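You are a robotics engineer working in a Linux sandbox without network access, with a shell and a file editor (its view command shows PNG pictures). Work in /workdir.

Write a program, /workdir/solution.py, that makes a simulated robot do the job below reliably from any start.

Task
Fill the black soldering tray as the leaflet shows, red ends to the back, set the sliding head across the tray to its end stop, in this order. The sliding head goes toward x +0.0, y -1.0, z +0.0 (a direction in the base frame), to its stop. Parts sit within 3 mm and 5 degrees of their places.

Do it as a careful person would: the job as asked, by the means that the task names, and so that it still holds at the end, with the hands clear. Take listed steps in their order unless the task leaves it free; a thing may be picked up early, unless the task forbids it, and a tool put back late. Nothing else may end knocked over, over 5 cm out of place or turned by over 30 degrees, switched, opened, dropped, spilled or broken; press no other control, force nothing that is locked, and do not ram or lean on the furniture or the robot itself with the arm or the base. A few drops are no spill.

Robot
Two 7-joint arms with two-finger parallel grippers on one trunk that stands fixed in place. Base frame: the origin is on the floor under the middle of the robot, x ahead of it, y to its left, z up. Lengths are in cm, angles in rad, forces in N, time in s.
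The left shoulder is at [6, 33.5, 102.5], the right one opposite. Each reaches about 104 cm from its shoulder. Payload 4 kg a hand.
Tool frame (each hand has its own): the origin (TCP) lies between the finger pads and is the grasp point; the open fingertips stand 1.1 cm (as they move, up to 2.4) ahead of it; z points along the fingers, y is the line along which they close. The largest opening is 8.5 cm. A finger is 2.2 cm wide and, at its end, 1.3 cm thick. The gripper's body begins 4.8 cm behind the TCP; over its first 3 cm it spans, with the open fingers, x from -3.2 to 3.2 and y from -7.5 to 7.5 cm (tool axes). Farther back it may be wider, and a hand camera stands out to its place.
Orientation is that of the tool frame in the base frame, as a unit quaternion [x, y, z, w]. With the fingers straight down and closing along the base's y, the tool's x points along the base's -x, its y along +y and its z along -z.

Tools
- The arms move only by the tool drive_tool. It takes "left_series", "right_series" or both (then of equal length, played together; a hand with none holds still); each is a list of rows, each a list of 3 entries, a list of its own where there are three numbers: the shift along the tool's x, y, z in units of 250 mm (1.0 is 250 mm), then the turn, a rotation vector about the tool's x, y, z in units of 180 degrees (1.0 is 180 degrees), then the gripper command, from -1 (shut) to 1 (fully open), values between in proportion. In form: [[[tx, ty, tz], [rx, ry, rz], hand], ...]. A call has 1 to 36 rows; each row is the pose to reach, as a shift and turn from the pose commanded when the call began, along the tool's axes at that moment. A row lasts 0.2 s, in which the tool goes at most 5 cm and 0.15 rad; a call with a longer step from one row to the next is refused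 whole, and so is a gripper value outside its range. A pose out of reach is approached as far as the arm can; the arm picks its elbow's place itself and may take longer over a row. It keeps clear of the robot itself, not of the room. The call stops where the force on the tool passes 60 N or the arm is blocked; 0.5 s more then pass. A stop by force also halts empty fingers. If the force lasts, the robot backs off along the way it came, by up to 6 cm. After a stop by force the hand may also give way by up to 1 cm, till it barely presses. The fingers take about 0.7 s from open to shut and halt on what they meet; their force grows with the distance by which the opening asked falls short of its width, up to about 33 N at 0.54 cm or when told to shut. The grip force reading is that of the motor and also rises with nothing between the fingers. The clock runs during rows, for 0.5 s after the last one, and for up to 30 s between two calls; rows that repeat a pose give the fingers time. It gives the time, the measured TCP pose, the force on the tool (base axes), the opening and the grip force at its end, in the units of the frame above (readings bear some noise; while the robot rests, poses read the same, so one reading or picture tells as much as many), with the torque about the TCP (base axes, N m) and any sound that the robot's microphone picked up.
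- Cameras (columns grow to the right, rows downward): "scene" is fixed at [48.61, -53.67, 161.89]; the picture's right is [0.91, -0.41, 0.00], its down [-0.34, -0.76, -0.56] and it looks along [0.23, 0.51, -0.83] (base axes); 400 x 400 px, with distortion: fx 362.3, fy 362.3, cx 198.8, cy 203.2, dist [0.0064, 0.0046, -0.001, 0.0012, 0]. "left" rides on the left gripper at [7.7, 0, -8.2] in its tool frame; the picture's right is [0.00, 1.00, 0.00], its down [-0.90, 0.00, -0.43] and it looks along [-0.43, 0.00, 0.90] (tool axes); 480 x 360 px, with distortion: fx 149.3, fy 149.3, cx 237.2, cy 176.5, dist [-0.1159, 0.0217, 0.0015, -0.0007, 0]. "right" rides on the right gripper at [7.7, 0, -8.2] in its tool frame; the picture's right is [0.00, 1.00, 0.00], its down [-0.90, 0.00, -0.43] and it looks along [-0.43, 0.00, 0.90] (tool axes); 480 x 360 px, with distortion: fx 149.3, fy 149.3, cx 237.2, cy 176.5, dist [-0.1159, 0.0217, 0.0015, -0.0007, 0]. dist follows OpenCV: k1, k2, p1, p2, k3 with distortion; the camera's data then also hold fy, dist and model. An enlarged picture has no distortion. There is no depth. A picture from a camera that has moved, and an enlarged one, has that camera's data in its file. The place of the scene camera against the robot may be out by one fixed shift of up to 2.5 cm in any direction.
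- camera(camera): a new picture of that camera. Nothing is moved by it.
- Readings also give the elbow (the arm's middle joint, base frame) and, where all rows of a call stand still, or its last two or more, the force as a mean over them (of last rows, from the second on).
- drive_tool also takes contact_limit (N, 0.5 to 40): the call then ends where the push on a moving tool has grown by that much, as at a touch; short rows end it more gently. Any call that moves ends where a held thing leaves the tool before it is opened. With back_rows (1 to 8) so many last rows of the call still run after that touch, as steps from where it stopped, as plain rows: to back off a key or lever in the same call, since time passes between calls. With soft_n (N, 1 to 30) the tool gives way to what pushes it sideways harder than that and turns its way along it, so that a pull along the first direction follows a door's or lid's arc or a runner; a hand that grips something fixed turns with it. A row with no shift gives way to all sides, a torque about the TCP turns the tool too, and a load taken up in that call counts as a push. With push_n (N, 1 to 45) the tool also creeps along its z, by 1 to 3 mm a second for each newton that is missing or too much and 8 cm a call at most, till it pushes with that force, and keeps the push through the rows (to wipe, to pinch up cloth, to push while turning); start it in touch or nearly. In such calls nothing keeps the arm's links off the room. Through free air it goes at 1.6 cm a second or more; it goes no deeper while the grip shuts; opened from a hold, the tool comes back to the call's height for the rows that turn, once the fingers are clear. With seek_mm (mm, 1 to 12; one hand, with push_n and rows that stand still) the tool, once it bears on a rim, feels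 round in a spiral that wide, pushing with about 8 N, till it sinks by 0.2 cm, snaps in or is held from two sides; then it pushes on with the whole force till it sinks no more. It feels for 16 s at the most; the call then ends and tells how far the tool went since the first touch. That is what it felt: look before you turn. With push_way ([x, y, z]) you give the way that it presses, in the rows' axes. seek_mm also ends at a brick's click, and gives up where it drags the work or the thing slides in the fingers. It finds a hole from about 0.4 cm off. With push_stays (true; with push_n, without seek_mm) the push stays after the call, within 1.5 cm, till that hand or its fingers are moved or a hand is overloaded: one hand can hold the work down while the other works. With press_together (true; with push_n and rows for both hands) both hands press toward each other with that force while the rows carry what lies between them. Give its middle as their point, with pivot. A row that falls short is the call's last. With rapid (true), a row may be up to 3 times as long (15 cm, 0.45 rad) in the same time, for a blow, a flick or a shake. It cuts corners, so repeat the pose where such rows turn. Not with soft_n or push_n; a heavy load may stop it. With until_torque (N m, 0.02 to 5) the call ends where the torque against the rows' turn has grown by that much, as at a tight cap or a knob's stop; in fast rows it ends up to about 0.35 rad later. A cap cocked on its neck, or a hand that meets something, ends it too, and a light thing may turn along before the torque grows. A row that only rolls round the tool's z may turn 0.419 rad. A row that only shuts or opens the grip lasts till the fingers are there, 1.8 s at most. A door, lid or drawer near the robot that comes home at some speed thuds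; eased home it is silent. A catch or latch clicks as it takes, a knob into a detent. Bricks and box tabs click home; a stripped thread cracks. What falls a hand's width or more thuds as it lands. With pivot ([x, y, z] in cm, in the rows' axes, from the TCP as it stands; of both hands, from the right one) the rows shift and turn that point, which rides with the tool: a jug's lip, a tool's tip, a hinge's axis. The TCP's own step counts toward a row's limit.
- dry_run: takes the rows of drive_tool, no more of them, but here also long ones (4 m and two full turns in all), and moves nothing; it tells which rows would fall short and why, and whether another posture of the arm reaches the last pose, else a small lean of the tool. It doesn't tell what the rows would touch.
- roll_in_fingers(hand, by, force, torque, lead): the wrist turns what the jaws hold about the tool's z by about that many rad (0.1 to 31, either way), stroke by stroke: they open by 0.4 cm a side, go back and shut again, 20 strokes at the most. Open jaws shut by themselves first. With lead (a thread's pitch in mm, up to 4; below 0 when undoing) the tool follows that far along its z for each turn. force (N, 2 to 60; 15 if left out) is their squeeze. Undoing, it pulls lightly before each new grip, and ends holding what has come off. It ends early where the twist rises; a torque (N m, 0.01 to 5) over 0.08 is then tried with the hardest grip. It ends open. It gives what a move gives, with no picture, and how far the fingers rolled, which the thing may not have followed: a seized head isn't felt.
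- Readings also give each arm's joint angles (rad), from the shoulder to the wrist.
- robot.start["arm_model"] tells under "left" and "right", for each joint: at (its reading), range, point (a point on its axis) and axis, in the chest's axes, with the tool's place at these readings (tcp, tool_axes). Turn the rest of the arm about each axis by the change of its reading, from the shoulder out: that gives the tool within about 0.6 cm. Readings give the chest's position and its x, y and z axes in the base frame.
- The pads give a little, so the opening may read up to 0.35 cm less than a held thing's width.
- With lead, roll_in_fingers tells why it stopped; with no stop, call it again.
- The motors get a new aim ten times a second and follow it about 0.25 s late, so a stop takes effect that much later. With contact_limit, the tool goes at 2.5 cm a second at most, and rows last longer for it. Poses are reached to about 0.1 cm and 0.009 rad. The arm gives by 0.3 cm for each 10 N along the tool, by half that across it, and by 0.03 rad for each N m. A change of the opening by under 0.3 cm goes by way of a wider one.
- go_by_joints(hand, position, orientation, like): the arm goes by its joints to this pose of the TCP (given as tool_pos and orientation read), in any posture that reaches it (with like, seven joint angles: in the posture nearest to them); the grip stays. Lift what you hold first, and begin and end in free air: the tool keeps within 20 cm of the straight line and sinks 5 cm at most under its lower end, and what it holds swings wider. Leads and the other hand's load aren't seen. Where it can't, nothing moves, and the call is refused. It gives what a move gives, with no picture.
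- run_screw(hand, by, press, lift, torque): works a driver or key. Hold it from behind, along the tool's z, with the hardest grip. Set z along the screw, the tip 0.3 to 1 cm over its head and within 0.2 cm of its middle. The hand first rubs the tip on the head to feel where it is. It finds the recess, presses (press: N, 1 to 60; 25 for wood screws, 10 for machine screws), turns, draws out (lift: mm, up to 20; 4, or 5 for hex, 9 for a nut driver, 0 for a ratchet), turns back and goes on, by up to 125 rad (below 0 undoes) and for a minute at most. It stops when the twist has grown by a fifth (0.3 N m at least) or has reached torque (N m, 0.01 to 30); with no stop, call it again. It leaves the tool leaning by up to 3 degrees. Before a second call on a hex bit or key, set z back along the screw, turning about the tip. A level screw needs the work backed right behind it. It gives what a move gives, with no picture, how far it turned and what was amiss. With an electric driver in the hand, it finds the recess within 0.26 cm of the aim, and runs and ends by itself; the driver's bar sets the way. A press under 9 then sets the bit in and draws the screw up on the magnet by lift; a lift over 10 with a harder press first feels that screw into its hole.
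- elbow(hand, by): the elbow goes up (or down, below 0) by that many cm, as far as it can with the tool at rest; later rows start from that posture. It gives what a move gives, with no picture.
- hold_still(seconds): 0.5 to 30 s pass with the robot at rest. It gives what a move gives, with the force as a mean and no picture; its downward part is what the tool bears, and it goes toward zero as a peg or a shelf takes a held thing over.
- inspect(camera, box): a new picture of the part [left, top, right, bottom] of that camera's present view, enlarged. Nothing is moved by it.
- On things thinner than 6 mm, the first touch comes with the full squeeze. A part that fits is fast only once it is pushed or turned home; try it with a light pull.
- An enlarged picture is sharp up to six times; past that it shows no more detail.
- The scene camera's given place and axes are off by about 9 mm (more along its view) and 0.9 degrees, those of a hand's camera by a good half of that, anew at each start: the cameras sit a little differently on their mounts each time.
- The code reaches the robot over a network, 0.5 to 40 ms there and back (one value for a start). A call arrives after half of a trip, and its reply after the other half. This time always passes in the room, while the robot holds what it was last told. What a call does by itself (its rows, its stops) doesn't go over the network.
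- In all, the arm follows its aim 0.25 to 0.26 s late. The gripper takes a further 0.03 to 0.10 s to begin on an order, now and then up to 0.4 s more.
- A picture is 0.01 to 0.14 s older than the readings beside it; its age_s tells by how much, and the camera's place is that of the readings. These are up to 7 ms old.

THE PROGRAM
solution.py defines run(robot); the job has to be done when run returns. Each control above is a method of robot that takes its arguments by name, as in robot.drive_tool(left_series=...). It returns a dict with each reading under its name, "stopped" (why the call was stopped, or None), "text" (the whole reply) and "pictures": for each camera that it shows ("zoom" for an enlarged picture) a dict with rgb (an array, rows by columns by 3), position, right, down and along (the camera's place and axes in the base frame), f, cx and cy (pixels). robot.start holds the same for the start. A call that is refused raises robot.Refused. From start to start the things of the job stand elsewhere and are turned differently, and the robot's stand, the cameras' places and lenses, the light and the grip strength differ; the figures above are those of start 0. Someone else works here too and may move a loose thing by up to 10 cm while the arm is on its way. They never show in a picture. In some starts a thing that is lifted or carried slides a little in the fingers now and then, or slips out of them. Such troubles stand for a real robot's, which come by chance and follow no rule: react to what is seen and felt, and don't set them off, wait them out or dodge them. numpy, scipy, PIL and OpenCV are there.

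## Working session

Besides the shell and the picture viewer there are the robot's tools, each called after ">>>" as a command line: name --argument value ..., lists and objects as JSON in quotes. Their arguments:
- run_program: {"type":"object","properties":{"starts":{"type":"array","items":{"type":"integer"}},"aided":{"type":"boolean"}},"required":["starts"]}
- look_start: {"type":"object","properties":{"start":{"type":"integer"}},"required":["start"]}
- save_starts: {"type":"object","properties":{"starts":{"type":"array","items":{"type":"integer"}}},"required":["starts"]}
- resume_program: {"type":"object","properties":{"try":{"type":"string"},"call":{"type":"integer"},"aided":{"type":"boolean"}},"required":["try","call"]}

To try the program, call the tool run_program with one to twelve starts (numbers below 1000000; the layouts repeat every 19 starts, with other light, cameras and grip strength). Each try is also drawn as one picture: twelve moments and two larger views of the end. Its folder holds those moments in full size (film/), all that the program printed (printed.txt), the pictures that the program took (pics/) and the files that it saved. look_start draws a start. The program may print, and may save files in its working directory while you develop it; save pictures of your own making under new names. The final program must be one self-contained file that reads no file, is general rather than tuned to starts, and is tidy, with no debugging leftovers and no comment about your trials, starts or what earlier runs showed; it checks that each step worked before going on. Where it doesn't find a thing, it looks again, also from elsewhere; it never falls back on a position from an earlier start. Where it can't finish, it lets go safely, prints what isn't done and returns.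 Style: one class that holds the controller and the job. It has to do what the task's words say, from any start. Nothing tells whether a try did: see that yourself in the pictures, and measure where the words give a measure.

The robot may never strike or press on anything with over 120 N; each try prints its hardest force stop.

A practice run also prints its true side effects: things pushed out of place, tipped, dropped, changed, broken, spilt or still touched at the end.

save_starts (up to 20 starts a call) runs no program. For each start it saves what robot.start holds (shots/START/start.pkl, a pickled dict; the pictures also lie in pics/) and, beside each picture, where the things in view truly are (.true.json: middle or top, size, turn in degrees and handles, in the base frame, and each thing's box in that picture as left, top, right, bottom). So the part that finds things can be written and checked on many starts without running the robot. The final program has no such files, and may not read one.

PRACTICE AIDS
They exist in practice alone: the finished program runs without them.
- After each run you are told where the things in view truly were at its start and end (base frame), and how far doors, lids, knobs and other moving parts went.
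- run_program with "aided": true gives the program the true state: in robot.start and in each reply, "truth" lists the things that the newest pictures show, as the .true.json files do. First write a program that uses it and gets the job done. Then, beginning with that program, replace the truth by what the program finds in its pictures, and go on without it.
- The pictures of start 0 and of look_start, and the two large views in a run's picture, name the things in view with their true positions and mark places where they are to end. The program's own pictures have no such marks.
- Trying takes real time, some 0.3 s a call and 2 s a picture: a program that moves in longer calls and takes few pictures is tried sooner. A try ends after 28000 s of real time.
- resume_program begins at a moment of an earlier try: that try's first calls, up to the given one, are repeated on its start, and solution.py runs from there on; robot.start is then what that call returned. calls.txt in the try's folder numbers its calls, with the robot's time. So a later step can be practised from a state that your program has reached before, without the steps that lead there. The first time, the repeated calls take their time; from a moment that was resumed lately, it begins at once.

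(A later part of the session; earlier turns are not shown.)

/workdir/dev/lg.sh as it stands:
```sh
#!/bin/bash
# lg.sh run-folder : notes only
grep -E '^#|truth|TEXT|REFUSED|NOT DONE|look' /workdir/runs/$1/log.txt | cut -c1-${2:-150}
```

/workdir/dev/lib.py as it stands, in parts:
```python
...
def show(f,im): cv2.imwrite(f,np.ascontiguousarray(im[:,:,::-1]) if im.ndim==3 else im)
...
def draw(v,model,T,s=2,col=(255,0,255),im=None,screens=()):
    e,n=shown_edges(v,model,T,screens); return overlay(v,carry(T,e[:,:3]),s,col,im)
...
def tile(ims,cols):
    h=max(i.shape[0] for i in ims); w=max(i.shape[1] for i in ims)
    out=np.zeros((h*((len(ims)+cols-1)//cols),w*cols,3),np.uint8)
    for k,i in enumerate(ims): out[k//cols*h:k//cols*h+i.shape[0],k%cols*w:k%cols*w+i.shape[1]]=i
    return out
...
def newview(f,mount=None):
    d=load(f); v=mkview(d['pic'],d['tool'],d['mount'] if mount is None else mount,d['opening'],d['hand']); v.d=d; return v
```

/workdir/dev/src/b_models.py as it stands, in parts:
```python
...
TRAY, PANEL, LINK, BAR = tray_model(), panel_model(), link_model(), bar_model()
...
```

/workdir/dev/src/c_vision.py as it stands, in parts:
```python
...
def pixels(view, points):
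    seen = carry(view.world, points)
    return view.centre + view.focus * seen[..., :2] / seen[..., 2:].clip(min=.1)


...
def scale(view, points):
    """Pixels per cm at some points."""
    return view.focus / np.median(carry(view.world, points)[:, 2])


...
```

```bash
cd /workdir/dev/src; cat e_job.py
```

```text
    # ------------------------------------------------------------ finding loose parts

    def on_tray(self, pose):
        """A pose's position in the tray's frame."""
        return carry(inv(self.tray), pose[:3, 3])

    def known(self, model):
        return [part for part in self.loose if part.model is model]

    def forget(self, parts):
        self.loose = [part for part in self.loose if all(part is not other for other in parts)]

    def notice(self, view, model):
        """Take a closer look at each patch in a view that may be an unknown part of some kind."""
        height = self.tray[2, 3] + BENCH + 1.3
        marks = [carry(self.tray, (7.15, y, -.36)) for y in COLUMNS if model is PANEL]
        for place, yaw in patches(view, model.patch, height):
            poses = [part.pose for part in self.known(model)]
            poses += [self.tray @ slot.pose for slot in self.slots if slot.filled and slot.model is model]
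            spots = [pixels(view, point) for point in marks + [carry(pose, model.patch.centre) for pose in poses]]
            if any(norm(on_level(view, spot, height)[0] - place) < .8 for spot in spots):
                continue
            pose, quality = identify(self.look(place, 3 + model.bounds[1]), model, place, yaw)
            x, y, z = self.on_tray(pose)
            self.note("identify", model.name, quality, twist(pose))
            if quality > .65 and x < 32 and BENCH - .5 < z < 6 and all(distance(pose, other) > 1 for other in poses):
                self.loose.append(Record(model=model, pose=pose))

    def survey(self, model, count, variant):
        """Look over so many places, from the likeliest on, until all parts of one kind are accounted for."""
        wanted = sum(slot.model is model and not slot.filled for slot in self.slots)
        away = 28 + .42 * model.bounds[1]
        for spot in sorted(self.SPOTS, key=lambda spot: norm(spot - self.on_tray(self.sought)[:2]))[:count]:
            if len(self.known(model)) >= wanted:
                return
            self.use("left" if spot[1] > 0 else "right")
            point = carry(self.tray, (*spot, BENCH))
            poses = list(islice(self.viewpoints(point, away), 2 * variant + 1))
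            if poses:
                self.asked[self.hand] = FULL_OPENING
                self.travel(poses[-1])
                self.notice(self.look(point, away - 12.5), model)

    # ------------------------------------------------------------ choosing a part and a grasp

    def placing(self, hand, slot, hold, width):
        """The pose, in the tray's frame, in which a part that is held in some way can be set into a slot."""
        for turn in slot.model.turns:
            target = slot.pose @ flat(yaw=turn)
            tool = self.tray @ target @ inv(hold)
            if (reaches(hand, shifted(tool, self.ABOVE)) and self.room(tool, MACHINE, width) > 1
                    and self.room(tool, TRAY.boxes, width) > .08 and self.room(tool, GROUND, width) > -.15):
                return target
        return None

    def leeway(self, tool, opening, part):
        """How far the open hand stays from everything but the part that it is after."""
        points = carry(tool, gripper_skin(opening))
        others = [(other.pose, other.model.boxes) for other in self.loose if other is not part]
        others += [(self.tray @ slot.pose, slot.model.boxes) for slot in self.slots if slot.filled]
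        others = [other for other in others if distance(other[0], tool) < 7 + other[1].max()]
        return min(gap(carry(inv(pose), points), boxes) for pose, boxes in [(self.tray, FIXTURES), *others])

    def way_out(self, hand, tool, opening, part):
        """The roomiest straight way from a grasp up into the open, and the room along it."""
        back, aside = -tool[:3, 2], np.array([0, SIDE[hand], 0])
        ways = [4.2 * unit(way) for way in (np.array([0, 0, 1]), back, back + (.4, 0, 0), back + .4 * aside)]
        rooms = [min(.9, *(self.leeway(shifted(tool, way * share), opening, part) for share in (.15, .3, .5, .75, 1)))
                 if reaches(hand, shifted(tool, way)) else -9 for way in ways]
        return ways[np.argmax(rooms)], max(rooms)

    def plan(self, slot, parts, hands=HANDS):
        """The best part for a slot, and the hand and grasp with which to take it."""
        best = Record(cost=30, part=None)
        for part, hand in product(parts, hands):
            middle = self.on_tray(part.pose)
            base = (norm(middle - slot.pose[:3, 3]) / 25 + .5 * (hand != self.hand) + 6 * (norm(middle[:2] / (11, 18), np.inf) > 1)
                    + max(0, -SIDE[hand] * middle[1]) / 10 + max(0, -SIDE[hand] * slot.pose[1, 3]) / 10)
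            for grasp in part.model.grasps:
                cost, tool = base + grasp.cost, part.pose @ grasp.tool
                if cost > best.cost:
                    break
                if not reaches(hand, tool) or tool[2, 2] > -.55 or self.room(tool, GROUND, grasp.width) < -.12:
                    continue
                room = self.leeway(tool, grasp.opening, part)
                cost += sum(4 for other in self.failed if distance(tool, other) < 1 and angle(tool, other) < 12)
                if cost + crowding(room) < best.cost:
                    cost += 3 * (self.placing(hand, slot, pinched(inv(grasp.tool)), grasp.width) is None)
                if cost + crowding(room) < best.cost:
                    way, room_out = self.way_out(hand, tool, grasp.opening, part)
                    cost += crowding(min(room, room_out))
                    if cost < best.cost:
                        best = Record(cost=cost, part=part, hand=hand, grasp=grasp, way=way, room=min(room, room_out))
        return best if best.part else None

    # ------------------------------------------------------------ picking up

    def sight(self, part):
        """A part's pose as seen from close by, or None if it is no longer there."""
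        model, view = part.model, self.look(part.pose[:3, 3], 3.5 + .8 * part.model.bounds[1])
        guesses = [part.pose @ flat(yaw=turn) for turn in np.arange(-2, 3) * 5 / model.bounds[1]]
        pose, quality = locate(view, model, guesses, 1.0, (.5, .5, .3, .02, .02, .2))
        self.note("sight", quality, twist(inv(part.pose) @ pose))
        return pose if quality > .6 else None

    def pick(self, plan):
        """Take a part up, unless it turns out to lie elsewhere than thought."""
        part, grasp = plan.part, plan.grasp
        self.note("PLAN", plan.hand, part.model.name, part.pose[:3, 3], "cost", plan.cost, "room", plan.room, "att", np.degrees(attitude(plan.hand, part.pose @ grasp.tool)).round(), grasp.width, grasp.opening, plan.way)
        self.use(plan.hand)
        self.asked[self.hand] = grasp.opening
        self.failed.append(part.pose @ grasp.tool)
        self.sought = part.pose
        self.travel(shifted(part.pose @ grasp.tool, plan.way))
        pose = self.sight(part)
        if pose is None:
            self.forget([part])
            raise Mishap(f"a {part.model.name} is not where it was")
        moved, part.pose = distance(pose, part.pose), pose
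        if moved > .6:
            self.failed.pop()
            return
        tool = pose @ grasp.tool
        legs = [(shifted(tool, .85 * plan.way), .4), (shifted(tool, .45 * plan.way), .4), (tool, .18)]
        if self.feel(legs, 4) < 1.3 * grasp.bite:
            self.set_opening(0)
        self.forget([part])
        if self.asked[self.hand] == 0 and abs(self.opening() - grasp.width + .05) < .3:
            self.held = Record(model=part.model, width=grasp.width, hold=pinched(inv(self.here()) @ pose))
            self.failed.pop()
            self.vacated.append(part)
        else:
            self.set_opening(grasp.opening)
        self.feel([(shifted(tool, plan.way), .5)], 12)
        if not self.held:
            raise Mishap(f"a {part.model.name} could not be gripped")

    # ------------------------------------------------------------ setting down

    def look_at_slot(self, slot, pose):
        """A view of a part at or over its slot, and the tray's pose as that view shows it."""
        model = slot.model
        point = pose[:3, 3] + (0, 0, -1)
        if model is BAR:
            point = point + 6 * np.sign(self.here()[:3, 0] @ pose[:3, 0]) * pose[:3, 0]
        view = self.look(point, 4 + .55 * model.bounds[1])
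        screens = [(pose, model.bounds[None])]
        screens += [(self.tray @ other.pose, other.model.bounds[None]) for other in self.slots if other.filled]
        tray, quality = locate(view, TRAY, [self.tray], .4, (.3, .3, .2, .0005, .0005, .02), screens)
        self.note("local tray", quality, twist(inv(self.tray) @ tray))
        return view, tray if quality > .5 else self.tray

    def check_hold(self, view):
        """Measure how the part sits in the fingers; tells whether it could be made out."""
        model, hold = self.held.model, self.held.hold
        pose, quality = locate(view, model, [view.tool @ hold], .3, (.3, .1, .08, .003, .03, .02))
        self.note("hold", quality, twist(inv(view.tool @ hold) @ pose), twist(inv(view.tool) @ pose)[:3])
        if quality < .85:
            slips = [frame(hold[:3, 3] + (0, 0, z), (0, tilt, 0)) @ frame(-hold[:3, 3]) @ hold
                     for z, tilt in product(np.arange(-2, 3) * .35, np.arange(-4, 5) * .2 / np.sqrt(model.bounds[1]))]
            wide = locate(view, model, [view.tool @ slip for slip in slips], .8, (.3, .1, .2, .003, .1, .02))
            pose, quality = max((pose, quality), wide, key=lambda find: find[1])
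            self.note("wide hold", wide[1], twist(inv(view.tool @ hold) @ wide[0]))
        if quality > .6:
            self.held.hold = inv(view.tool) @ pose
        return quality > .6

    def let_go(self):
        width, self.held = self.held.width, None
        self.set_opening(width + .45)
        self.feel([(shifted(self.here(), (0, 0, 3.8)), .5)], 12)

    def line_up(self, slot):
        """Bring the held part over its slot; gives the tool pose that will seat it, or None if there is none."""
        tray, looked_from = self.tray, None
        for _ in range(5):
            target = self.placing(self.hand, slot, self.held.hold, self.held.width)
            if target is None:
                break
            tool = tray @ target @ inv(self.held.hold)
            hover = shifted(tool, self.HOVER)
            if looked_from is not None and distance(looked_from, hover) < .7 and angle(looked_from, hover) < 3:
                return tool
            if distance(self.here(), hover) > 1.5 or angle(self.here(), hover) > 10:
                self.travel(shifted(tool, self.ABOVE))
            self.feel([(hover, .5)], 4)
            view, tray = self.look_at_slot(slot, self.here() @ self.held.hold)
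            if not self.check_hold(view):
                break
            looked_from = view.tool
        return None

    def insert(self, slot):
        """Lower the held part into its slot, wobbling it if it catches; tells whether it went in."""
        aside = self.tray[:3, 0] * .2 * np.sign(slot.pose[0, 3]) * (slot.model is PANEL)
        for wobble in (0, .1, .15, .1):
            tool = self.line_up(slot)
            if tool is None:
                break
            legs = [(shifted(tool, aside + (0, 0, 2.3)), .4)]
            if slot.model is PANEL:
                legs += [(shifted(tool, aside + (0, 0, .9)), .25), (shifted(tool, (0, 0, .65)), .15)]
            left = self.feel(legs + [(shifted(tool, (0, 0, -.12)), .06 if wobble else .11)], 8 if wobble else 5, wobble)
            self.note("INSERT", slot.model.name, "wobble", wobble, "left", left)
            if left < .35:
                self.let_go()
                return True
            self.feel([(shifted(self.here(), (0, 0, 3.5 - left)), .5)], 12)
        return False

    def put_aside(self):
        """Set the held part down on a free place, to take it afresh."""
        model = self.held.model
        places = [part.pose for part in self.vacated if part.model is model and part.pose[2, 2] > .998
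                  and norm(self.on_tray(part.pose)[:2] / (10, 26), np.inf) > 1 and self.on_tray(part.pose)[0] < 10]
        places.sort(key=lambda place: (-round(place[2, 3]), distance(place, self.here())))
        places += [self.tray @ flat((x, SIDE[self.hand] * y, BENCH - model.bounds[4])) for x, y in product((6, 0, -5), (35, 39))]
        for place, yaw in product(places, (0, 180, 90, -90)):
            pose = place @ flat(yaw=yaw)
            tool, body = pose @ inv(self.held.hold), carry(pose, skin(model.bounds, 1))
            if (reaches(self.hand, shifted(tool, self.ABOVE)) and self.room(tool, MACHINE) > 1
                    and all(gap(carry(inv(part.pose), body), part.model.boxes) > 2 for part in self.loose)):
                break
        else:
            raise Mishap("there is no free place on the bench")
        self.travel(shifted(tool, self.ABOVE))
        self.feel([(shifted(tool, (0, 0, 1.5)), .4), (shifted(tool, (0, 0, -.6)), .12)], 3)
        self.sought = self.here() @ self.held.hold
        self.let_go()

    def is_seated(self, slot):
        """Whether the hand's camera shows a part lying true in a slot."""
        view, tray = self.look_at_slot(slot, self.tray @ slot.pose)
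        pose, quality = locate(view, slot.model, [tray @ slot.pose], .4, (.3, .3, .15, .03, .03, .1))
        off, corners = inv(tray @ slot.pose) @ pose, skin(slot.model.bounds, np.inf)
        worst = norm(carry(off, corners) - corners, axis=1).max()
        self.note("SEATED", slot.model.name, quality, worst, twist(off))
        return quality > .6 and worst < .33 and abs(twist(off)[5]) < np.radians(4)

    def fill(self, slot):
        """Get a part into a slot, starting over after any mishap."""
        model = slot.model
        untouched = not any(other.filled for other in self.slots if other.model is model)
        self.sought, searches = self.tray @ flat((*model.usual, 0)), 0
        for attempt in range(14):
            try:
                if not self.held:
                    if not self.known(model) or untouched and not attempt:
                        self.survey(model, len(self.SPOTS), searches % 3)
                        searches += 1
                    elif attempt:
                        self.survey(model, 2, 0)
                    plan = self.plan(slot, self.known(model))
                    if plan is None:
                        self.forget(self.known(model))
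                        continue
                    self.pick(plan)
                if self.held:
                    if self.insert(slot):
                        slot.filled = self.is_seated(slot)
                        self.sought = self.here()
                    else:
                        self.put_aside()
                if slot.filled:
                    return
            except Mishap as mishap:
                self.note("MISHAP", mishap)
                self.sought = self.here()
        raise Mishap(f"a {model.name} would not go into its place")

    # ------------------------------------------------------------ the head

    def slide_head(self):
        """Take the head by its handle and slide it along the rail to its stop."""
        self.use("left")
        grip = self.tray @ leaning((-.8, 23, 15.2), 0, 50)
        self.asked[self.hand] = 5.5
        self.travel(grip @ frame((0, 0, -7)))
        self.look(carry(self.tray, (0, 23, 15)), 6)
        self.feel([(grip, .4)], 5)
        self.set_opening(0)
        self.look(carry(self.tray, (0, 23, 15)), 6)
        way = self.tray[:3, 1]
        left = self.feel([(shifted(grip, -40 * way), .5)], 25)
        self.note("slide", left)
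        left = self.feel([(shifted(grip, -42 * way), .1)], 10)
        self.note("slide", left)
        self.set_opening(5.5)
        self.move(self.here() @ frame((0, 0, -10)))
        self.move(self.home_pose())

    def run(self):
        for self.hand in HANDS:
            self.untwist()
        for hand in HANDS[::-1]:
            self.use(hand)
            self.calibrate()
        for slot in self.slots:
            self.fill(slot)
        self.slide_head()
```

```bash
cd /workdir; dev/lg.sh 020_start1 170 | grep -n "" | sed -n 1,140p
```

```text
1:  [4] look 1 find_fingertips right [ 62.3 -38.  103.6] r=5.5
2:# pads 0.938 [ 0.222 -0.301  0.595 -0.     0.    -0.004]
3:  [6] look 2 find_tray right [70.  0. 76.] r=35.0
4:# tray 0.994 [70.466 -1.842 76.412 -0.001 -0.004 -0.001]
5:  [8] look 3 calibrate right [70.5 -1.8 76.4] r=15.0
6:# sighting 1.0 [70.682 -1.805 76.501  0.003 -0.009  0.006]
7:  [10] look 4 calibrate right [70.5 -1.8 76.4] r=15.0
8:# sighting 0.997 [70.544 -1.875 76.464  0.006 -0.003 -0.   ]
9:  [12] look 5 calibrate right [70.5 -1.8 76.4] r=15.0
10:# sighting 1.0 [70.525 -2.068 76.516  0.     0.002  0.001]
11:  [14] look 6 calibrate right [70.5 -1.8 76.4] r=15.0
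12:# sighting 0.939 [70.608 -1.898 76.482  0.005 -0.005  0.005]
13:# calib right [-0.001 -0.059  0.016 -0.005  0.002  0.003 70.604 -1.953 76.472  0.013] [0.018 0.065 0.049 0.02  0.059 0.074] 4 [-0.004  0.05  -0.002 -0.004]
14:  [17] look 7 find_fingertips left [ 62.1  38.  103.6] r=5.5
15:# pads 0.929 [ 0.674  0.247  1.223  0.    -0.    -0.004]
16:  [19] look 8 calibrate left [70.6 -2.  76.5] r=15.0
17:# sighting 1.0 [70.601 -2.146 76.344 -0.004 -0.002  0.002]
18:  [21] look 9 calibrate left [70.6 -2.  76.5] r=15.0
19:# sighting 0.993 [70.45  -2.037 76.355 -0.005 -0.003  0.004]
20:  [23] look 10 calibrate left [70.6 -2.  76.5] r=15.0
21:# sighting 1.0 [70.315 -2.092 76.34  -0.001  0.007  0.001]
22:  [25] look 11 calibrate left [70.6 -2.  76.5] r=15.0
23:# sighting 0.938 [70.483 -2.073 76.381 -0.004  0.001  0.004]
24:# calib left [ 0.016 -0.045  0.013 -0.004 -0.001  0.003 70.447 -2.082 76.339 -0.042] [0.066 0.06  0.016 0.026 0.053 0.045] 4 [-0.018 -0.01   0.002 -0.006]
25:  [27] look 12 survey left [56.5  5.9 74. ] r=16.7
26:  [28] look 13 notice left [60.1 22.4 75.3] r=5.9
27:# identify panel 1.0 [57.489 22.231 75.374 -0.002 -0.001  0.023]
28:  [29] look 14 notice left [59.9  8.8 75.3] r=5.9
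29:# identify panel 1.0 [57.321  8.808 75.429  0.003  0.005 -0.029]
30:  [30] look 15 notice left [59.8 -4.7 75.3] r=5.9
31:# identify panel 1.0 [57.169 -4.569 75.472  0.002  0.004 -0.014]
32:  [31] look 16 notice left [ 59.7 -11.6  75.3] r=5.9
33:# identify panel 1.0 [ 57.104 -11.29   75.43   -0.003  -0.003  -0.047]
34:  [32] look 17 notice left [54.9 15.6 75.3] r=5.9
35:# identify panel 1.0 [57.404 15.527 75.402  0.009 -0.007 -3.136]
36:  [33] look 18 notice left [54.7  2.2 75.3] r=5.9
37:# identify panel 1.0 [57.238  2.115 75.453 -0.021 -0.013  3.114]
38:  [35] look 19 survey left [70.5  5.9 74. ] r=16.7
39:  [38] look 20 survey right [ 56.4 -12.1  74. ] r=16.7
40:  [39] look 21 notice right [ 54.6 -18.2  75.3] r=5.9
41:# identify panel 1.0 [ 57.144 -18.173  75.594  -0.031  -0.01    3.132]
42:  [42] look 22 survey left [56.5 25.9 74. ] r=16.7
43:  [43] look 23 notice left [60.4 29.  75.3] r=5.9
44:# identify panel 1.0 [57.863 29.013 75.296 -0.008  0.01  -0.011]
45:# PLAN left panel [57.321  8.808 75.429] cost 7.769 room 0.9 att [ -0. -10.  -2.] 3.6 4.8 [0.  0.  4.2]
46:  [45] look 24 sight left [57.3  8.8 75.4] r=5.8
47:   truth panel [57.3, 8.9, 75.5] 178.0 0
48:# sight 0.964 [ 0.009  0.208  0.208  0.002 -0.003  0.   ]
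49:  [51] look 25 look_at_slot left [73.6  7.2 78.4] r=5.6
50:   truth panel [73.7, 7.2, 79.3] 180.0 0
51:# local tray 0.946 [ 0.014  0.082  0.191 -0.    -0.     0.003]
52:# hold 0.991 [ 0.082 -0.002 -0.044  0.    -0.01   0.001] [0.083 0.002 1.737]
53:# INSERT panel wobble 0 left -0.0
54:  [55] look 26 look_at_slot left [73.6  7.2 75. ] r=5.6
55:   truth panel [73.7, 7.2, 76.1] 180.0 0
56:# local tray 1.0 [-0.052  0.057  0.115 -0.     0.    -0.003]
57:# SEATED panel 0.964 0.097 [ 0.055 -0.056  0.03   0.004 -0.004 -0.001]
58:# PLAN left panel [57.238  2.115 75.453] cost 7.77 room 0.9 att [   1.    9. -182.] 3.6 4.8 [0.  0.  4.2]
59:  [58] look 27 sight left [57.2  2.1 75.5] r=5.8
60:   truth panel [57.3, 2.2, 75.5] -2.0 0
61:# sight 0.927 [ 0.007 -0.059  0.052  0.002 -0.012 -0.004]
62:  [65] look 28 look_at_slot left [73.6  1.  78.4] r=5.6
63:   truth panel [73.6, 1.0, 79.6] -180.0 0
64:# local tray 0.945 [ 0.048  0.08  -0.051  0.    -0.     0.   ]
65:# hold 1.0 [-0.004  0.     0.005  0.    -0.004  0.002] [ 0.015 -0.     1.695]
66:# INSERT panel wobble 0 left 0.013
67:  [69] look 29 look_at_slot left [73.6  1.  75. ] r=5.6
68:   truth panel [73.6, 1.1, 76.1] 180.0 0
69:# local tray 0.933 [ 0.058  0.093 -0.088  0.     0.    -0.001]
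70:# SEATED panel 0.918 0.056 [-0.029 -0.037 -0.011 -0.002 -0.004  0.001]
71:# PLAN right panel [57.169 -4.569 75.472] cost 8.272 room 0.9 att [ -0. -10.  -1.] 3.6 4.8 [0.  0.  4.2]
72:  [72] look 30 sight right [57.2 -4.6 75.5] r=5.8
73:   truth panel [57.2, -4.5, 75.5] 179.0 0
74:# sight 0.955 [ 0.032  0.081 -0.085 -0.001  0.005  0.003]
75:  [78] look 31 look_at_slot right [73.6 -5.2 78.4] r=5.6
76:   truth panel [73.6, -5.3, 79.6] 180.0 0
77:# local tray 0.936 [ 0.119  0.181  0.065 -0.    -0.     0.004]
78:# hold 0.982 [ 0.006 -0.021  0.062  0.    -0.004 -0.003] [0.019 0.021 1.639]
79:# INSERT panel wobble 0 left 0.006
80:  [82] look 32 look_at_slot right [73.6 -5.2 75. ] r=5.6
81:   truth panel [73.7, -5.1, 76.1] -180.0 0
82:# local tray 0.989 [ 0.154  0.129  0.047 -0.     0.     0.002]
83:# SEATED panel 0.918 0.075 [ 0.04   0.049  0.019 -0.001 -0.002  0.002]
84:# PLAN right panel [ 57.104 -11.29   75.43 ] cost 7.774 room 0.9 att [ -1. -10.  -3.] 3.6 4.8 [0.  0.  4.2]
85:  [84] look 33 sight right [ 57.1 -11.3  75.4] r=5.8
86:   truth panel [57.1, -11.2, 75.5] 177.0 0
87:# sight 0.955 [ 0.006  0.111 -0.093  0.002  0.002  0.002]
88:  [90] look 34 look_at_slot right [ 73.6 -11.4  78.4] r=5.6
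89:   truth panel [73.7, -11.5, 79.6] 179.0 0
90:# local tray 0.987 [-0.058  0.112 -0.021 -0.    -0.     0.003]
91:# hold 1.0 [-0.049 -0.018  0.006 -0.     0.003 -0.008] [-0.043  0.018  1.709]
92:# INSERT panel wobble 0 left 0.023
93:  [94] look 35 look_at_slot right [ 73.6 -11.4  75. ] r=5.6
94:   truth panel [73.7, -11.2, 76.1] -180.0 0
95:# local tray 0.988 [ 0.023  0.104 -0.044 -0.     0.    -0.003]
96:# SEATED panel 0.964 0.085 [ 0.047  0.056  0.003 -0.004 -0.004  0.003]
97:# PLAN right panel [ 57.144 -18.173  75.594] cost 7.602 room 0.9 att [  0.   9. 180.] 3.6 4.8 [0.  0.  4.2]
98:  [97] look 36 sight right [ 57.1 -18.2  75.6] r=5.8
99:   truth panel [57.0, -17.9, 75.5] -1.0 0
100:# sight 1.0 [ 0.195 -0.385 -0.169  0.    -0.012 -0.002]
101:  [104] look 37 look_at_slot right [ 67.3 -11.4  78.4] r=5.6
102:   truth panel [67.4, -11.4, 79.3] 180.0 5
103:# local tray 0.978 [ 0.038  0.056  0.064 -0.    -0.     0.002]
104:# hold 0.782 [ 0.027 -0.018 -0.104 -0.    -0.01   0.   ] [0.029 0.018 1.815]
105:# wide hold 0.945 [ 0.063 -0.019 -0.229 -0.    -0.082  0.   ]
106:  [106] look 38 look_at_slot right [ 67.3 -11.3  78.5] r=5.6
107:   truth panel [67.3, -11.4, 79.6] 180.0 0
108:# local tray 0.942 [ 0.026  0.111  0.026 -0.    -0.     0.002]
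109:# hold 1.0 [ 0.    -0.002 -0.003 -0.    -0.002  0.   ] [0.043 0.021 1.947]
110:# INSERT panel wobble 0 left 0.01
111:  [110] look 39 look_at_slot right [ 67.3 -11.4  75. ] r=5.6
112:   truth panel [67.4, -11.2, 76.1] 180.0 0
113:# local tray 1.0 [ 0.001  0.041 -0.003 -0.    -0.     0.002]
114:# SEATED panel 0.864 0.083 [0.05  0.063 0.016 0.    0.001 0.001]
115:# PLAN left panel [57.404 15.527 75.402] cost 8.841 room 0.9 att [  -0.   10. -180.] 3.6 4.8 [0.  0.  4.2]
116:  [114] look 40 sight left [57.4 15.5 75.4] r=5.8
117:   truth panel [57.4, 15.6, 75.5] 0.0 0
118:# sight 0.991 [-0.023 -0.046 -0.092 -0.001 -0.001  0.003]
119:  [121] look 41 look_at_slot left [67.3 -5.2 78.4] r=5.6
120:   truth panel [67.0, -5.0, 79.5] 180.0 0
121:# local tray 1.0 [ 0.266 -0.122  0.044 -0.    -0.     0.003]
122:# hold 0.991 [-0.055  0.001  0.012 -0.    -0.002 -0.005] [-0.05  -0.001  1.705]
123:# INSERT panel wobble 0 left 0.009
124:  [125] look 42 look_at_slot left [67.3 -5.2 75. ] r=5.6
125:   truth panel [67.4, -5.1, 76.1] -180.0 0
126:# local tray 1.0 [ 0.149 -0.088 -0.037  0.    -0.     0.002]
127:# SEATED panel 0.845 0.066 [ 0.057 -0.027 -0.01  -0.003  0.003  0.001]
128:# PLAN left panel [57.489 22.231 75.374] cost 8.048 room 0.9 att [  0. -10.   1.] 3.6 4.8 [0.  0.  4.2]
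129:  [127] look 43 sight left [57.5 22.2 75.4] r=5.8
130:   truth panel [57.5, 22.3, 75.5] -179.0 0
131:# sight 0.936 [0.105 0.022 0.119 0.001 0.002 0.001]
132:  [133] look 44 look_at_slot left [67.3  1.  78.4] r=5.6
133:   truth panel [67.2, 0.9, 79.6] 180.0 0
134:# local tray 1.0 [ 0.084  0.211  0.013 -0.    -0.     0.   ]
135:# hold 0.973 [-0.059 -0.002  0.029  0.     0.003  0.001] [-0.032  0.002  1.663]
136:# INSERT panel wobble 0 left 0.008
137:  [137] look 45 look_at_slot left [67.3  1.  75. ] r=5.6
138:   truth panel [67.4, 1.1, 76.1] 180.0 0
139:# local tray 1.0 [ 0.053  0.156  0.031 -0.    -0.    -0.   ]
140:# SEATED panel 0.864 0.027 [ 0.019  0.013  0.002 -0.003 -0.003 -0.001]
```

```bash
cd /workdir; cat dev/lib.py; ls runs/020_start1 | head -30; ls runs/020_start1/film
```

```text
import glob,pickle,sys,os,time
exec(''.join(open(_f).read() for _f in sorted(glob.glob('/workdir/dev/src/[a-y]_*.py'))))
np.set_printoptions(suppress=True,precision=3,linewidth=170)
def load(f): return pickle.load(open(f,'rb'))
def show(f,im): cv2.imwrite(f,np.ascontiguousarray(im[:,:,::-1]) if im.ndim==3 else im)
def mkview(pic,tool,mount,opening,hand=None):
    T=tool@mount
    return Record(rgb=pic['rgb'],hsv=cv2.cvtColor(cv2.GaussianBlur(pic['rgb'],(0,0),.7),cv2.COLOR_RGB2HSV),image=np.log(cv2.GaussianBlur(pic['rgb'].astype(np.float32),(0,0),.7)+20),focus=pic['f'],centre=np.array([pic['cx'],pic['cy']]),world=inv(T),eye=T[:3,3],tool=tool,screens=[(tool,gripper_boxes(opening))],opening=opening,hand=hand)
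def oldview(f,mount=None):
    d=load(f); h=d['hand']; r=d['read']
    tool=frame(r[h+'_tool_pos'],Rotation.from_quat(r[h+'_orientation']).as_rotvec())
    return mkview(d['pic'],tool,MOUNT if mount is None else mount,r[h+'_gripper_width'],h)
def overlay(v,P,s=2,col=(255,0,255),im=None,r=20):
    if im is None: im=cv2.resize(v.rgb,None,fx=s,fy=s,interpolation=cv2.INTER_CUBIC)
    for u,w in (pixels(v,P)+.5)*s-.5:
        if abs(u)<5000 and abs(w)<5000: cv2.circle(im,(int(u*16),int(w*16)),r,col,-1,16,4)
    return im
def draw(v,model,T,s=2,col=(255,0,255),im=None,screens=()):
    e,n=shown_edges(v,model,T,screens); return overlay(v,carry(T,e[:,:3]),s,col,im)
def wire(v,T,boxes,s=2,col=(255,0,255),im=None):
    if im is None: im=cv2.resize(v.rgb,None,fx=s,fy=s,interpolation=cv2.INTER_CUBIC)
    for b in boxes:
        C=np.array(list(product(b[0:2],b[2:4],b[4:6]))); uv=(pixels(v,carry(T,C))+.5)*s-.5
        for i in range(8):
            for k in (1,2,4):
                if not i&k and abs(uv[[i,i|k]]).max()<5000: cv2.line(im,tuple((uv[i]*16).astype(int)),tuple((uv[i|k]*16).astype(int)),col,1,16,4)
    return im
def tile(ims,cols):
    h=max(i.shape[0] for i in ims); w=max(i.shape[1] for i in ims)
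    out=np.zeros((h*((len(ims)+cols-1)//cols),w*cols,3),np.uint8)
    for k,i in enumerate(ims): out[k//cols*h:k//cols*h+i.shape[0],k%cols*w:k%cols*w+i.shape[1]]=i
    return out
def yaw(T): return np.degrees(np.arctan2(T[1,0],T[0,0]))
def ortho(v,T,x0,x1,y0,y1,res=0.02,step=1):
    X,Y=np.meshgrid(np.arange(x1,x0,-res),np.arange(y1,y0,-res),indexing='ij')
    uv=pixels(v,carry(T,np.stack([X,Y,0*X],-1))).astype(np.float32)
    im=cv2.remap(v.rgb,uv[...,0],uv[...,1],cv2.INTER_CUBIC)
    xs=np.arange(np.floor(x1/step)*step,x0,-step); ys=np.arange(np.floor(y1/step)*step,y0,-step)
    for x in xs:
        r=int(round((x1-x)/res)); cv2.putText(im,f'{x:g}',(2,r+4),0,0.35,(255,0,255))
        for y in ys: cv2.circle(im,(int(round((y1-y)/res)),r),1,(255,0,255),-1)
    for y in ys: cv2.putText(im,f'{y:g}',(int(round((y1-y)/res))-6,12),0,0.35,(255,0,255))
    return im
def newview(f,mount=None):
    d=load(f); v=mkview(d['pic'],d['tool'],d['mount'] if mount is None else mount,d['opening'],d['hand']); v.d=d; return v
calls.txt
film
film.png
log.txt
pics
printed.txt
solution.py
v001.pkl
v002.pkl
v003.pkl
v004.pkl
v005.pkl
v006.pkl
v007.pkl
v008.pkl
v009.pkl
v010.pkl
v011.pkl
v012.pkl
v013.pkl
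v014.pkl
v015.pkl
v016.pkl
v017.pkl
v018.pkl
v019.pkl
v020.pkl
v021.pkl
v022.pkl
v023.pkl
00_0s.png
01_30s.png
02_72s.png
03_97s.png
04_126s.png
05_184s.png
06_238s.png
07_342s.png
08_427s.png
09_529s.png
10_733s.png
11_812s.png
```

```bash
cd /workdir; dev/lg.sh 020_start1 170 | grep -n "" | sed -n 141,330p
```

```text
141:# PLAN left panel [57.863 29.013 75.296] cost 8.064 room 0.9 att [-1. -9. -1.] 3.6 4.8 [0.  0.  4.2]
142:  [139] look 46 sight left [57.9 29.  75.3] r=5.8
143:   truth panel [57.5, 29.0, 75.5] 179.0 0
144:# sight 0.955 [-0.23   0.085  0.239  0.001 -0.005 -0.   ]
145:  [145] look 47 look_at_slot left [67.3  7.2 78.4] r=5.6
146:   truth panel [67.1, 7.0, 79.2] 180.0 0
147:# local tray 1.0 [ 0.214  0.277  0.356  0.    -0.    -0.001]
148:# hold 1.0 [-0.013 -0.002  0.015  0.    -0.004 -0.008] [0.007 0.002 1.67 ]
149:# INSERT panel wobble 0 left -0.005
150:  [149] look 48 look_at_slot left [67.3  7.2 75. ] r=5.6
151:   truth panel [67.4, 7.2, 76.1] -180.0 0
152:# local tray 0.981 [ 0.141  0.183  0.228  0.    -0.    -0.001]
153:# SEATED panel 0.882 0.077 [ 0.036 -0.057  0.033  0.001  0.     0.001]
154:  [151] look 49 survey left [70.5 32.9 74. ] r=15.8
155:  [152] look 50 notice left [73.2 33.6 75.3] r=3.7
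156:# identify link 0.922 [73.174 33.601 75.101  0.002  0.016  2.901]
157:  [153] look 51 notice left [68.7 32.  75.3] r=3.7
158:# identify link 0.967 [68.644 31.915 74.78  -0.002 -0.012  2.729]
159:  [154] look 52 notice left [65.3 32.  75.3] r=3.7
160:# identify link 0.786 [65.164 31.899 74.632  0.024  0.001  2.915]
161:  [156] look 53 survey left [84.5 37.9 74. ] r=15.8
162:  [157] look 54 notice left [88.3 28.3 75.3] r=3.7
163:# identify link 0.882 [88.205 27.985 74.975 -0.021  0.007  2.826]
164:# PLAN left link [68.644 31.915 74.78 ] cost 8.402 room 0.9 att [ -4.  -9. -24.] 0.84 2.0 [0.  0.  4.2]
165:  [159] look 55 sight left [68.6 31.9 74.8] r=4.1
166:   truth  link [68.4, 31.8, 74.7] -23.0 0
167:# sight 0.981 [ 0.052  0.051  0.029  0.007  0.001 -0.007]
168:  [165] look 56 look_at_slot left [70.4  7.2 79.3] r=4.4
169:   truth  link [70.2, 7.3, 80.2] -90.0 0
170:# local tray 0.955 [ 0.322  0.046  0.116  0.    -0.     0.002]
171:# hold 0.38 [ 0.06   0.007  0.001  0.     0.009 -0.002] [-0.153  0.007  2.14 ]
172:# wide hold 0.333 [ 0.262  0.005 -0.009  0.001  0.88   0.004]
173:  [171] look 57 survey left [70.5 32.9 74. ] r=15.8
174:  [172] look 58 notice left [75.9 36.8 75.3] r=3.7
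175:# identify link 0.89 [75.951 36.851 75.002  0.016  0.001 -3.134]
176:# PLAN left link [65.164 31.899 74.632] cost 8.422 room 0.9 att [   2.   11. -193.] 0.84 2.0 [0.  0.  4.2]
177:  [175] look 59 sight left [65.2 31.9 74.6] r=4.1
178:   truth  link [64.9, 31.8, 74.7] -13.0 0
179:# sight 0.919 [ 0.232  0.117  0.008 -0.001  0.014 -0.007]
180:  [182] look 60 look_at_slot left [70.5  7.2 79.3] r=4.4
181:   truth  link [70.5, 7.3, 79.6] -91.0 3
182:# local tray 0.857 [ 0.043  0.037  0.025  0.    -0.     0.002]
183:# hold 0.62 [ 0.267  0.005 -0.114  0.    -0.004 -0.004] [ 0.134 -0.005  2.354]
184:# wide hold 0.481 [ 0.745 -0.03  -0.975 -0.    -0.553 -0.009]
185:  [186] look 61 look_at_slot left [70.5  7.3 79.3] r=4.4
186:   truth  link [70.5, 7.5, 79.8] 90.0 3
187:# local tray 0.897 [ 0.035  0.088 -0.018 -0.    -0.    -0.003]
188:# hold 0.16 [ 0.01   0.029 -0.035 -0.     0.039 -0.009] [ 0.138 -0.034  2.39 ]
189:# wide hold 0.284 [ 0.545  0.159 -0.685  0.    -0.511  0.004]
190:  [192] look 62 survey left [70.5 32.9 74. ] r=15.8
191:  [193] look 63 notice left [68.7 32.1 75.3] r=3.7
192:# identify link 0.967 [68.596 32.016 74.527 -0.006 -0.017  2.717]
193:# PLAN left link [68.596 32.016 74.527] cost 8.407 room 0.9 att [ -3. -10. -24.] 0.84 2.0 [0.  0.  4.2]
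194:  [195] look 64 sight left [68.6 32.  74.5] r=4.1
195:   truth  link [68.5, 32.0, 74.7] 156.0 0
196:# sight 0.943 [ 0.094 -0.056  0.11   0.014 -0.004 -0.005]
197:  [201] look 65 look_at_slot left [70.4  7.2 79.3] r=4.4
198:   truth  link [70.3, 7.2, 80.4] 90.0 2
199:# local tray 0.911 [ 0.226  0.038  0.063  0.    -0.    -0.   ]
200:# hold 0.377 [-0.038  0.016  0.013  0.     0.022 -0.008] [-0.038  0.016  2.107]
201:# wide hold 0.323 [-0.043  0.014  0.151  0.002  0.656  0.003]
202:  [207] look 66 survey left [70.5 32.9 74. ] r=15.8
203:  [208] look 67 notice left [68.5 32.2 75.3] r=3.7
204:# identify link 1.0 [68.426 32.149 74.461 -0.018 -0.018  2.719]
205:# PLAN left link [68.426 32.149 74.461] cost 8.413 room 0.9 att [ -4. -10. -24.] 0.84 2.0 [0.  0.  4.2]
206:  [210] look 68 sight left [68.4 32.1 74.5] r=4.1
207:   truth  link [68.4, 32.1, 74.7] 156.0 0
208:# sight 0.942 [ 0.05   0.06   0.105  0.009 -0.008 -0.01 ]
209:  [216] look 69 look_at_slot left [70.5  7.2 79.3] r=4.4
210:   truth  link [70.4, 7.1, 80.5] 90.0 0
211:# local tray 0.981 [ 0.067  0.163 -0.067 -0.    -0.     0.001]
212:# hold 0.418 [-0.015  0.013  0.003  0.     0.005 -0.008] [-0.122  0.013  2.184]
213:# wide hold 0.257 [-0.643 -0.195 -0.552  0.004  0.662  0.011]
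214:  [222] look 70 survey left [70.5 32.9 74. ] r=15.8
215:  [223] look 71 notice left [68.6 32.  75.3] r=3.7
216:# identify link 0.978 [68.55  31.897 74.422 -0.003 -0.015  2.719]
217:# PLAN left link [68.55  31.897 74.422] cost 8.403 room 0.9 att [ -4.  -9. -24.] 0.84 2.0 [0.  0.  4.2]
218:  [225] look 72 sight left [68.5 31.9 74.4] r=4.1
219:   truth  link [68.5, 31.9, 74.7] 156.0 0
220:# sight 0.99 [ 0.196  0.108  0.097  0.005 -0.002 -0.002]
221:  [231] look 73 look_at_slot left [70.4  7.3 79.3] r=4.4
222:   truth  link [70.5, 7.5, 80.7] 90.0 1
223:# local tray 0.979 [ 0.02  -0.19  -0.208 -0.     0.    -0.002]
224:# hold 0.26 [-0.358 -0.179  0.004 -0.    -0.008  0.01 ] [ 0.218 -0.179  2.214]
225:# wide hold 0.274 [-0.427 -0.167 -0.879  0.004  0.668  0.01 ]
226:  [237] look 74 survey left [70.5 32.9 74. ] r=15.8
227:  [238] look 75 notice left [69.  32.2 75.3] r=3.7
228:# identify link 0.978 [68.898 32.141 74.632 -0.001 -0.018  2.719]
229:# PLAN left link [68.898 32.141 74.632] cost 8.411 room 0.9 att [ -3.  -9. -24.] 0.84 2.0 [0.  0.  4.2]
230:  [240] look 76 sight left [68.9 32.1 74.6] r=4.1
231:   truth  link [68.9, 32.2, 74.7] 156.0 0
232:# sight 0.981 [ 0.173  0.003  0.042  0.005 -0.005 -0.009]
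233:  [246] look 77 look_at_slot left [70.4  7.2 79.3] r=4.4
234:   truth  link [70.3, 7.1, 80.3] 90.0 1
235:# local tray 0.956 [ 0.172  0.118  0.156  0.    -0.    -0.002]
236:# hold 0.367 [-0.092  0.001  0.014  0.     0.014 -0.   ] [0.009 0.001 2.142]
237:# wide hold 0.317 [0.045 0.009 0.021 0.006 0.805 0.01 ]
238:  [252] look 78 survey left [70.5 32.9 74. ] r=15.8
239:  [253] look 79 notice left [68.6 32.1 75.3] r=3.7
240:# identify link 0.912 [68.478 32.047 74.574 -0.003 -0.009  2.717]
241:# PLAN left link [68.478 32.047 74.574] cost 8.409 room 0.9 att [ -4.  -9. -24.] 0.84 2.0 [0.  0.  4.2]
242:  [255] look 80 sight left [68.5 32.  74.6] r=4.1
243:   truth  link [69.5, 35.6, 74.7] 169.0 0
244:# sight 0.137 [-0.18  -1.293 -0.314 -0.014  0.008 -0.039]
245:# MISHAP a link is not where it was
246:  [257] look 81 survey left [70.5 32.9 74. ] r=15.8
247:  [258] look 82 notice left [70.6 39.5 75.3] r=3.7
248:# identify link 0.976 [70.557 39.843 74.556  0.019  0.011 -3.116]
249:# PLAN left link [73.174 33.601 75.101] cost 8.471 room 0.9 att [ -3. -10. -14.] 0.84 2.0 [0.  0.  4.2]
250:  [260] look 83 sight left [73.2 33.6 75.1] r=4.1
251:   truth  link [72.9, 33.5, 74.7] -14.0 0
252:# sight 0.896 [ 0.239  0.32  -0.385 -0.     0.001 -0.012]
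253:  [266] look 84 look_at_slot left [70.5  7.2 79.3] r=4.4
254:   truth  link [70.4, 7.2, 79.4] -88.0 6
255:# local tray 0.875 [ 0.081  0.145 -0.036 -0.    -0.    -0.002]
256:# hold 0.117 [-0.072 -0.229 -0.003  0.     0.003 -0.001] [-0.074 -0.229  2.187]
257:# wide hold 0.276 [-0.613 -0.21  -0.926  0.     0.274  0.004]
258:     TEXT stopped in row 19 (left hand): the held thing left the tool; the commanded pose is now the measured one
259:# MISHAP a part slipped out of the fingers
260:  [269] look 85 survey left [56.5 25.9 74. ] r=15.8
261:  [270] look 86 notice left [56.9 26.  75.3] r=3.7
262:# identify link 0.719 [56.787 25.963 76.216  0.132 -0.122 -1.621]
263:# PLAN left link [56.787 25.963 76.216] cost 8.337 room 0.9 att [-10.  -9. -94.] 0.84 2.0 [0.  0.  4.2]
264:  [272] look 87 sight left [56.8 26.  76.2] r=4.1
265:   truth  link [56.8, 25.8, 75.2] -93.0 180
266:# sight 0.46 [-0.117  0.058  0.081 -0.022 -0.006 -0.043]
267:# MISHAP a link is not where it was
268:  [274] look 88 survey left [56.5 25.9 74. ] r=15.8
269:  [275] look 89 notice left [56.8 26.  75.3] r=3.7
270:# identify link 0.787 [56.661 25.93  76.392  0.124 -0.104 -1.624]
271:# PLAN left link [56.661 25.93  76.392] cost 8.338 room 0.9 att [11. -9. 87.] 0.84 2.0 [0.  0.  4.2]
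272:  [277] look 90 sight left [56.7 25.9 76.4] r=4.1
273:   truth  link [56.8, 25.8, 75.2] -93.0 180
274:# sight 0.524 [ 0.1    0.064 -0.076 -0.009 -0.     0.027]
275:# MISHAP a link is not where it was
276:  [279] look 91 survey left [56.5 25.9 74. ] r=15.8
277:  [280] look 92 notice left [56.7 25.8 75.3] r=3.7
278:# identify link 0.764 [56.601 25.831 75.933  0.103 -0.117 -1.63 ]
279:# PLAN left link [75.951 36.851 75.002] cost 8.616 room 0.9 att [  0. -11.   0.] 0.84 2.0 [0.  0.  4.2]
280:  [282] look 93 sight left [76.  36.9 75. ] r=4.1
281:   truth  link [76.0, 37.0, 74.7] 0.0 0
282:# sight 0.96 [-0.093 -0.065 -0.321 -0.004 -0.012 -0.007]
283:  [288] look 94 look_at_slot left [70.5  7.2 79.3] r=4.4
284:   truth  link [70.4, 7.4, 80.3] -90.0 0
285:# local tray 0.88 [ 0.087 -0.022  0.015 -0.    -0.    -0.003]
286:# hold 0.418 [ 0.021  0.006 -0.009  0.     0.016 -0.004] [-0.125  0.006  2.181]
287:# wide hold 0.631 [0.051 0.013 0.234 0.005 0.848 0.011]
288:  [295] look 95 survey left [70.5 32.9 74. ] r=15.8
289:  [296] look 96 notice left [65.9 31.9 75.3] r=3.7
290:# identify link 0.705 [65.721 31.752 74.435  0.021 -0.006  2.907]
291:# PLAN left link [65.721 31.752 74.435] cost 8.412 room 0.9 att [   3.   11. -193.] 0.84 2.0 [0.  0.  4.2]
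292:  [299] look 97 sight left [65.7 31.8 74.4] r=4.1
293:   truth  link [65.8, 31.7, 74.7] 166.0 0
294:# sight 0.935 [ 0.003 -0.032  0.404  0.009  0.009 -0.012]
295:  [306] look 98 look_at_slot left [70.4  7.2 79.3] r=4.4
296:   truth  link [70.4, 7.2, 80.0] 90.0 0
297:# local tray 0.907 [ 0.119  0.095  0.028  0.    -0.     0.001]
298:# hold 0.297 [ 0.046 -0.012 -0.076  0.    -0.012 -0.008] [-0.076  0.012  2.262]
299:# wide hold 0.196 [ 0.628 -0.091 -0.853  0.026 -0.589 -0.074]
300:  [313] look 99 survey left [70.5 32.9 74. ] r=15.8
301:  [314] look 100 notice left [68.6 31.9 75.3] r=3.7
302:# identify link 0.989 [68.512 31.825 74.574 -0.001 -0.011  2.724]
303:# PLAN left link [70.557 39.843 74.556] cost 8.717 room 0.9 att [   0.    9. -178.] 0.84 2.0 [0.  0.  4.2]
304:  [317] look 101 sight left [70.6 39.8 74.6] r=4.1
305:   truth  link [70.6, 39.8, 74.7] -178.0 0
306:# sight 0.919 [-0.04  -0.05   0.26   0.011 -0.006  0.009]
307:     TEXT stopped in row 9 (left hand): the held thing left the tool; the commanded pose is now the measured one
308:# MISHAP a part slipped out of the fingers
309:  [323] look 102 survey left [70.5 32.9 74. ] r=15.8
310:  [324] look 103 notice left [70.9 39.3 75.3] r=3.7
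311:# identify link 0.951 [70.874 39.536 74.709  0.012  0.005 -3.134]
312:# PLAN left link [70.874 39.536 74.709] cost 8.704 room 0.9 att [   0.   10. -180.] 0.84 2.0 [0.  0.  4.2]
313:  [327] look 104 sight left [70.9 39.5 74.7] r=4.1
314:   truth  link [70.9, 39.6, 74.7] -179.0 0
315:# sight 0.942 [-0.037  0.043 -0.007  0.006 -0.002  0.   ]
316:  [334] look 105 look_at_slot left [70.5  7.2 79.3] r=4.4
317:   truth  link [70.5, 7.3, 80.2] 90.0 1
318:# local tray 0.891 [ 0.051  0.017  0.063  0.    -0.     0.003]
319:# hold 0.387 [ 0.001 -0.018 -0.06  -0.001 -0.019 -0.033] [-0.096  0.018  2.223]
320:# wide hold 0.662 [ 0.536 -0.046 -0.516 -0.011 -0.826  0.024]
321:     TEXT stopped in row 20 (left hand): the held thing left the tool; the commanded pose is now the measured one
322:# MISHAP a part slipped out of the fingers
323:NOT DONE a link would not go into its place
```

```bash
cd /workdir; cat > /tmp/w/a.py <<'EOF'
exec(open('/workdir/dev/lib.py').read())
ims=[]
for k in (56,60,61,73,84,105):
    v=newview(f'/workdir/runs/020_start1/v{k:03d}.pkl')
    name,hold=v.d['hold']
    P=v.tool@hold
    c=pixels(v,P[:3,3]).astype(int)
    print(k,v.rgb.shape,c,scale(v,P[None,:3,3]))
    s=3
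    im=cv2.resize(v.rgb,None,fx=s,fy=s,interpolation=cv2.INTER_CUBIC)
    im2=draw(v,LINK,P,s)
    r=70*s
    cx,cy=c*s
    ims+= [im[max(0,cy-r):cy+r,cx-r:cx+r]]
show('/tmp/w/a.png',tile(ims,3))
v=newview(f'/workdir/runs/020_start1/v056.pkl'); show('/tmp/w/b.png',draw(v,LINK,v.tool@v.d['hold'][1],2))
EOF
python3 /tmp/w/a.py
```

```text
56 (358, 480, 3) [241 194] 43.79940264457313
60 (358, 480, 3) [241 194] 43.636265888469225
61 (358, 480, 3) [241 195] 43.80254716616528
73 (358, 480, 3) [241 194] 43.90462440286136
84 (358, 480, 3) [241 194] 43.842452463783665
105 (358, 480, 3) [241 194] 43.76949453651659
```

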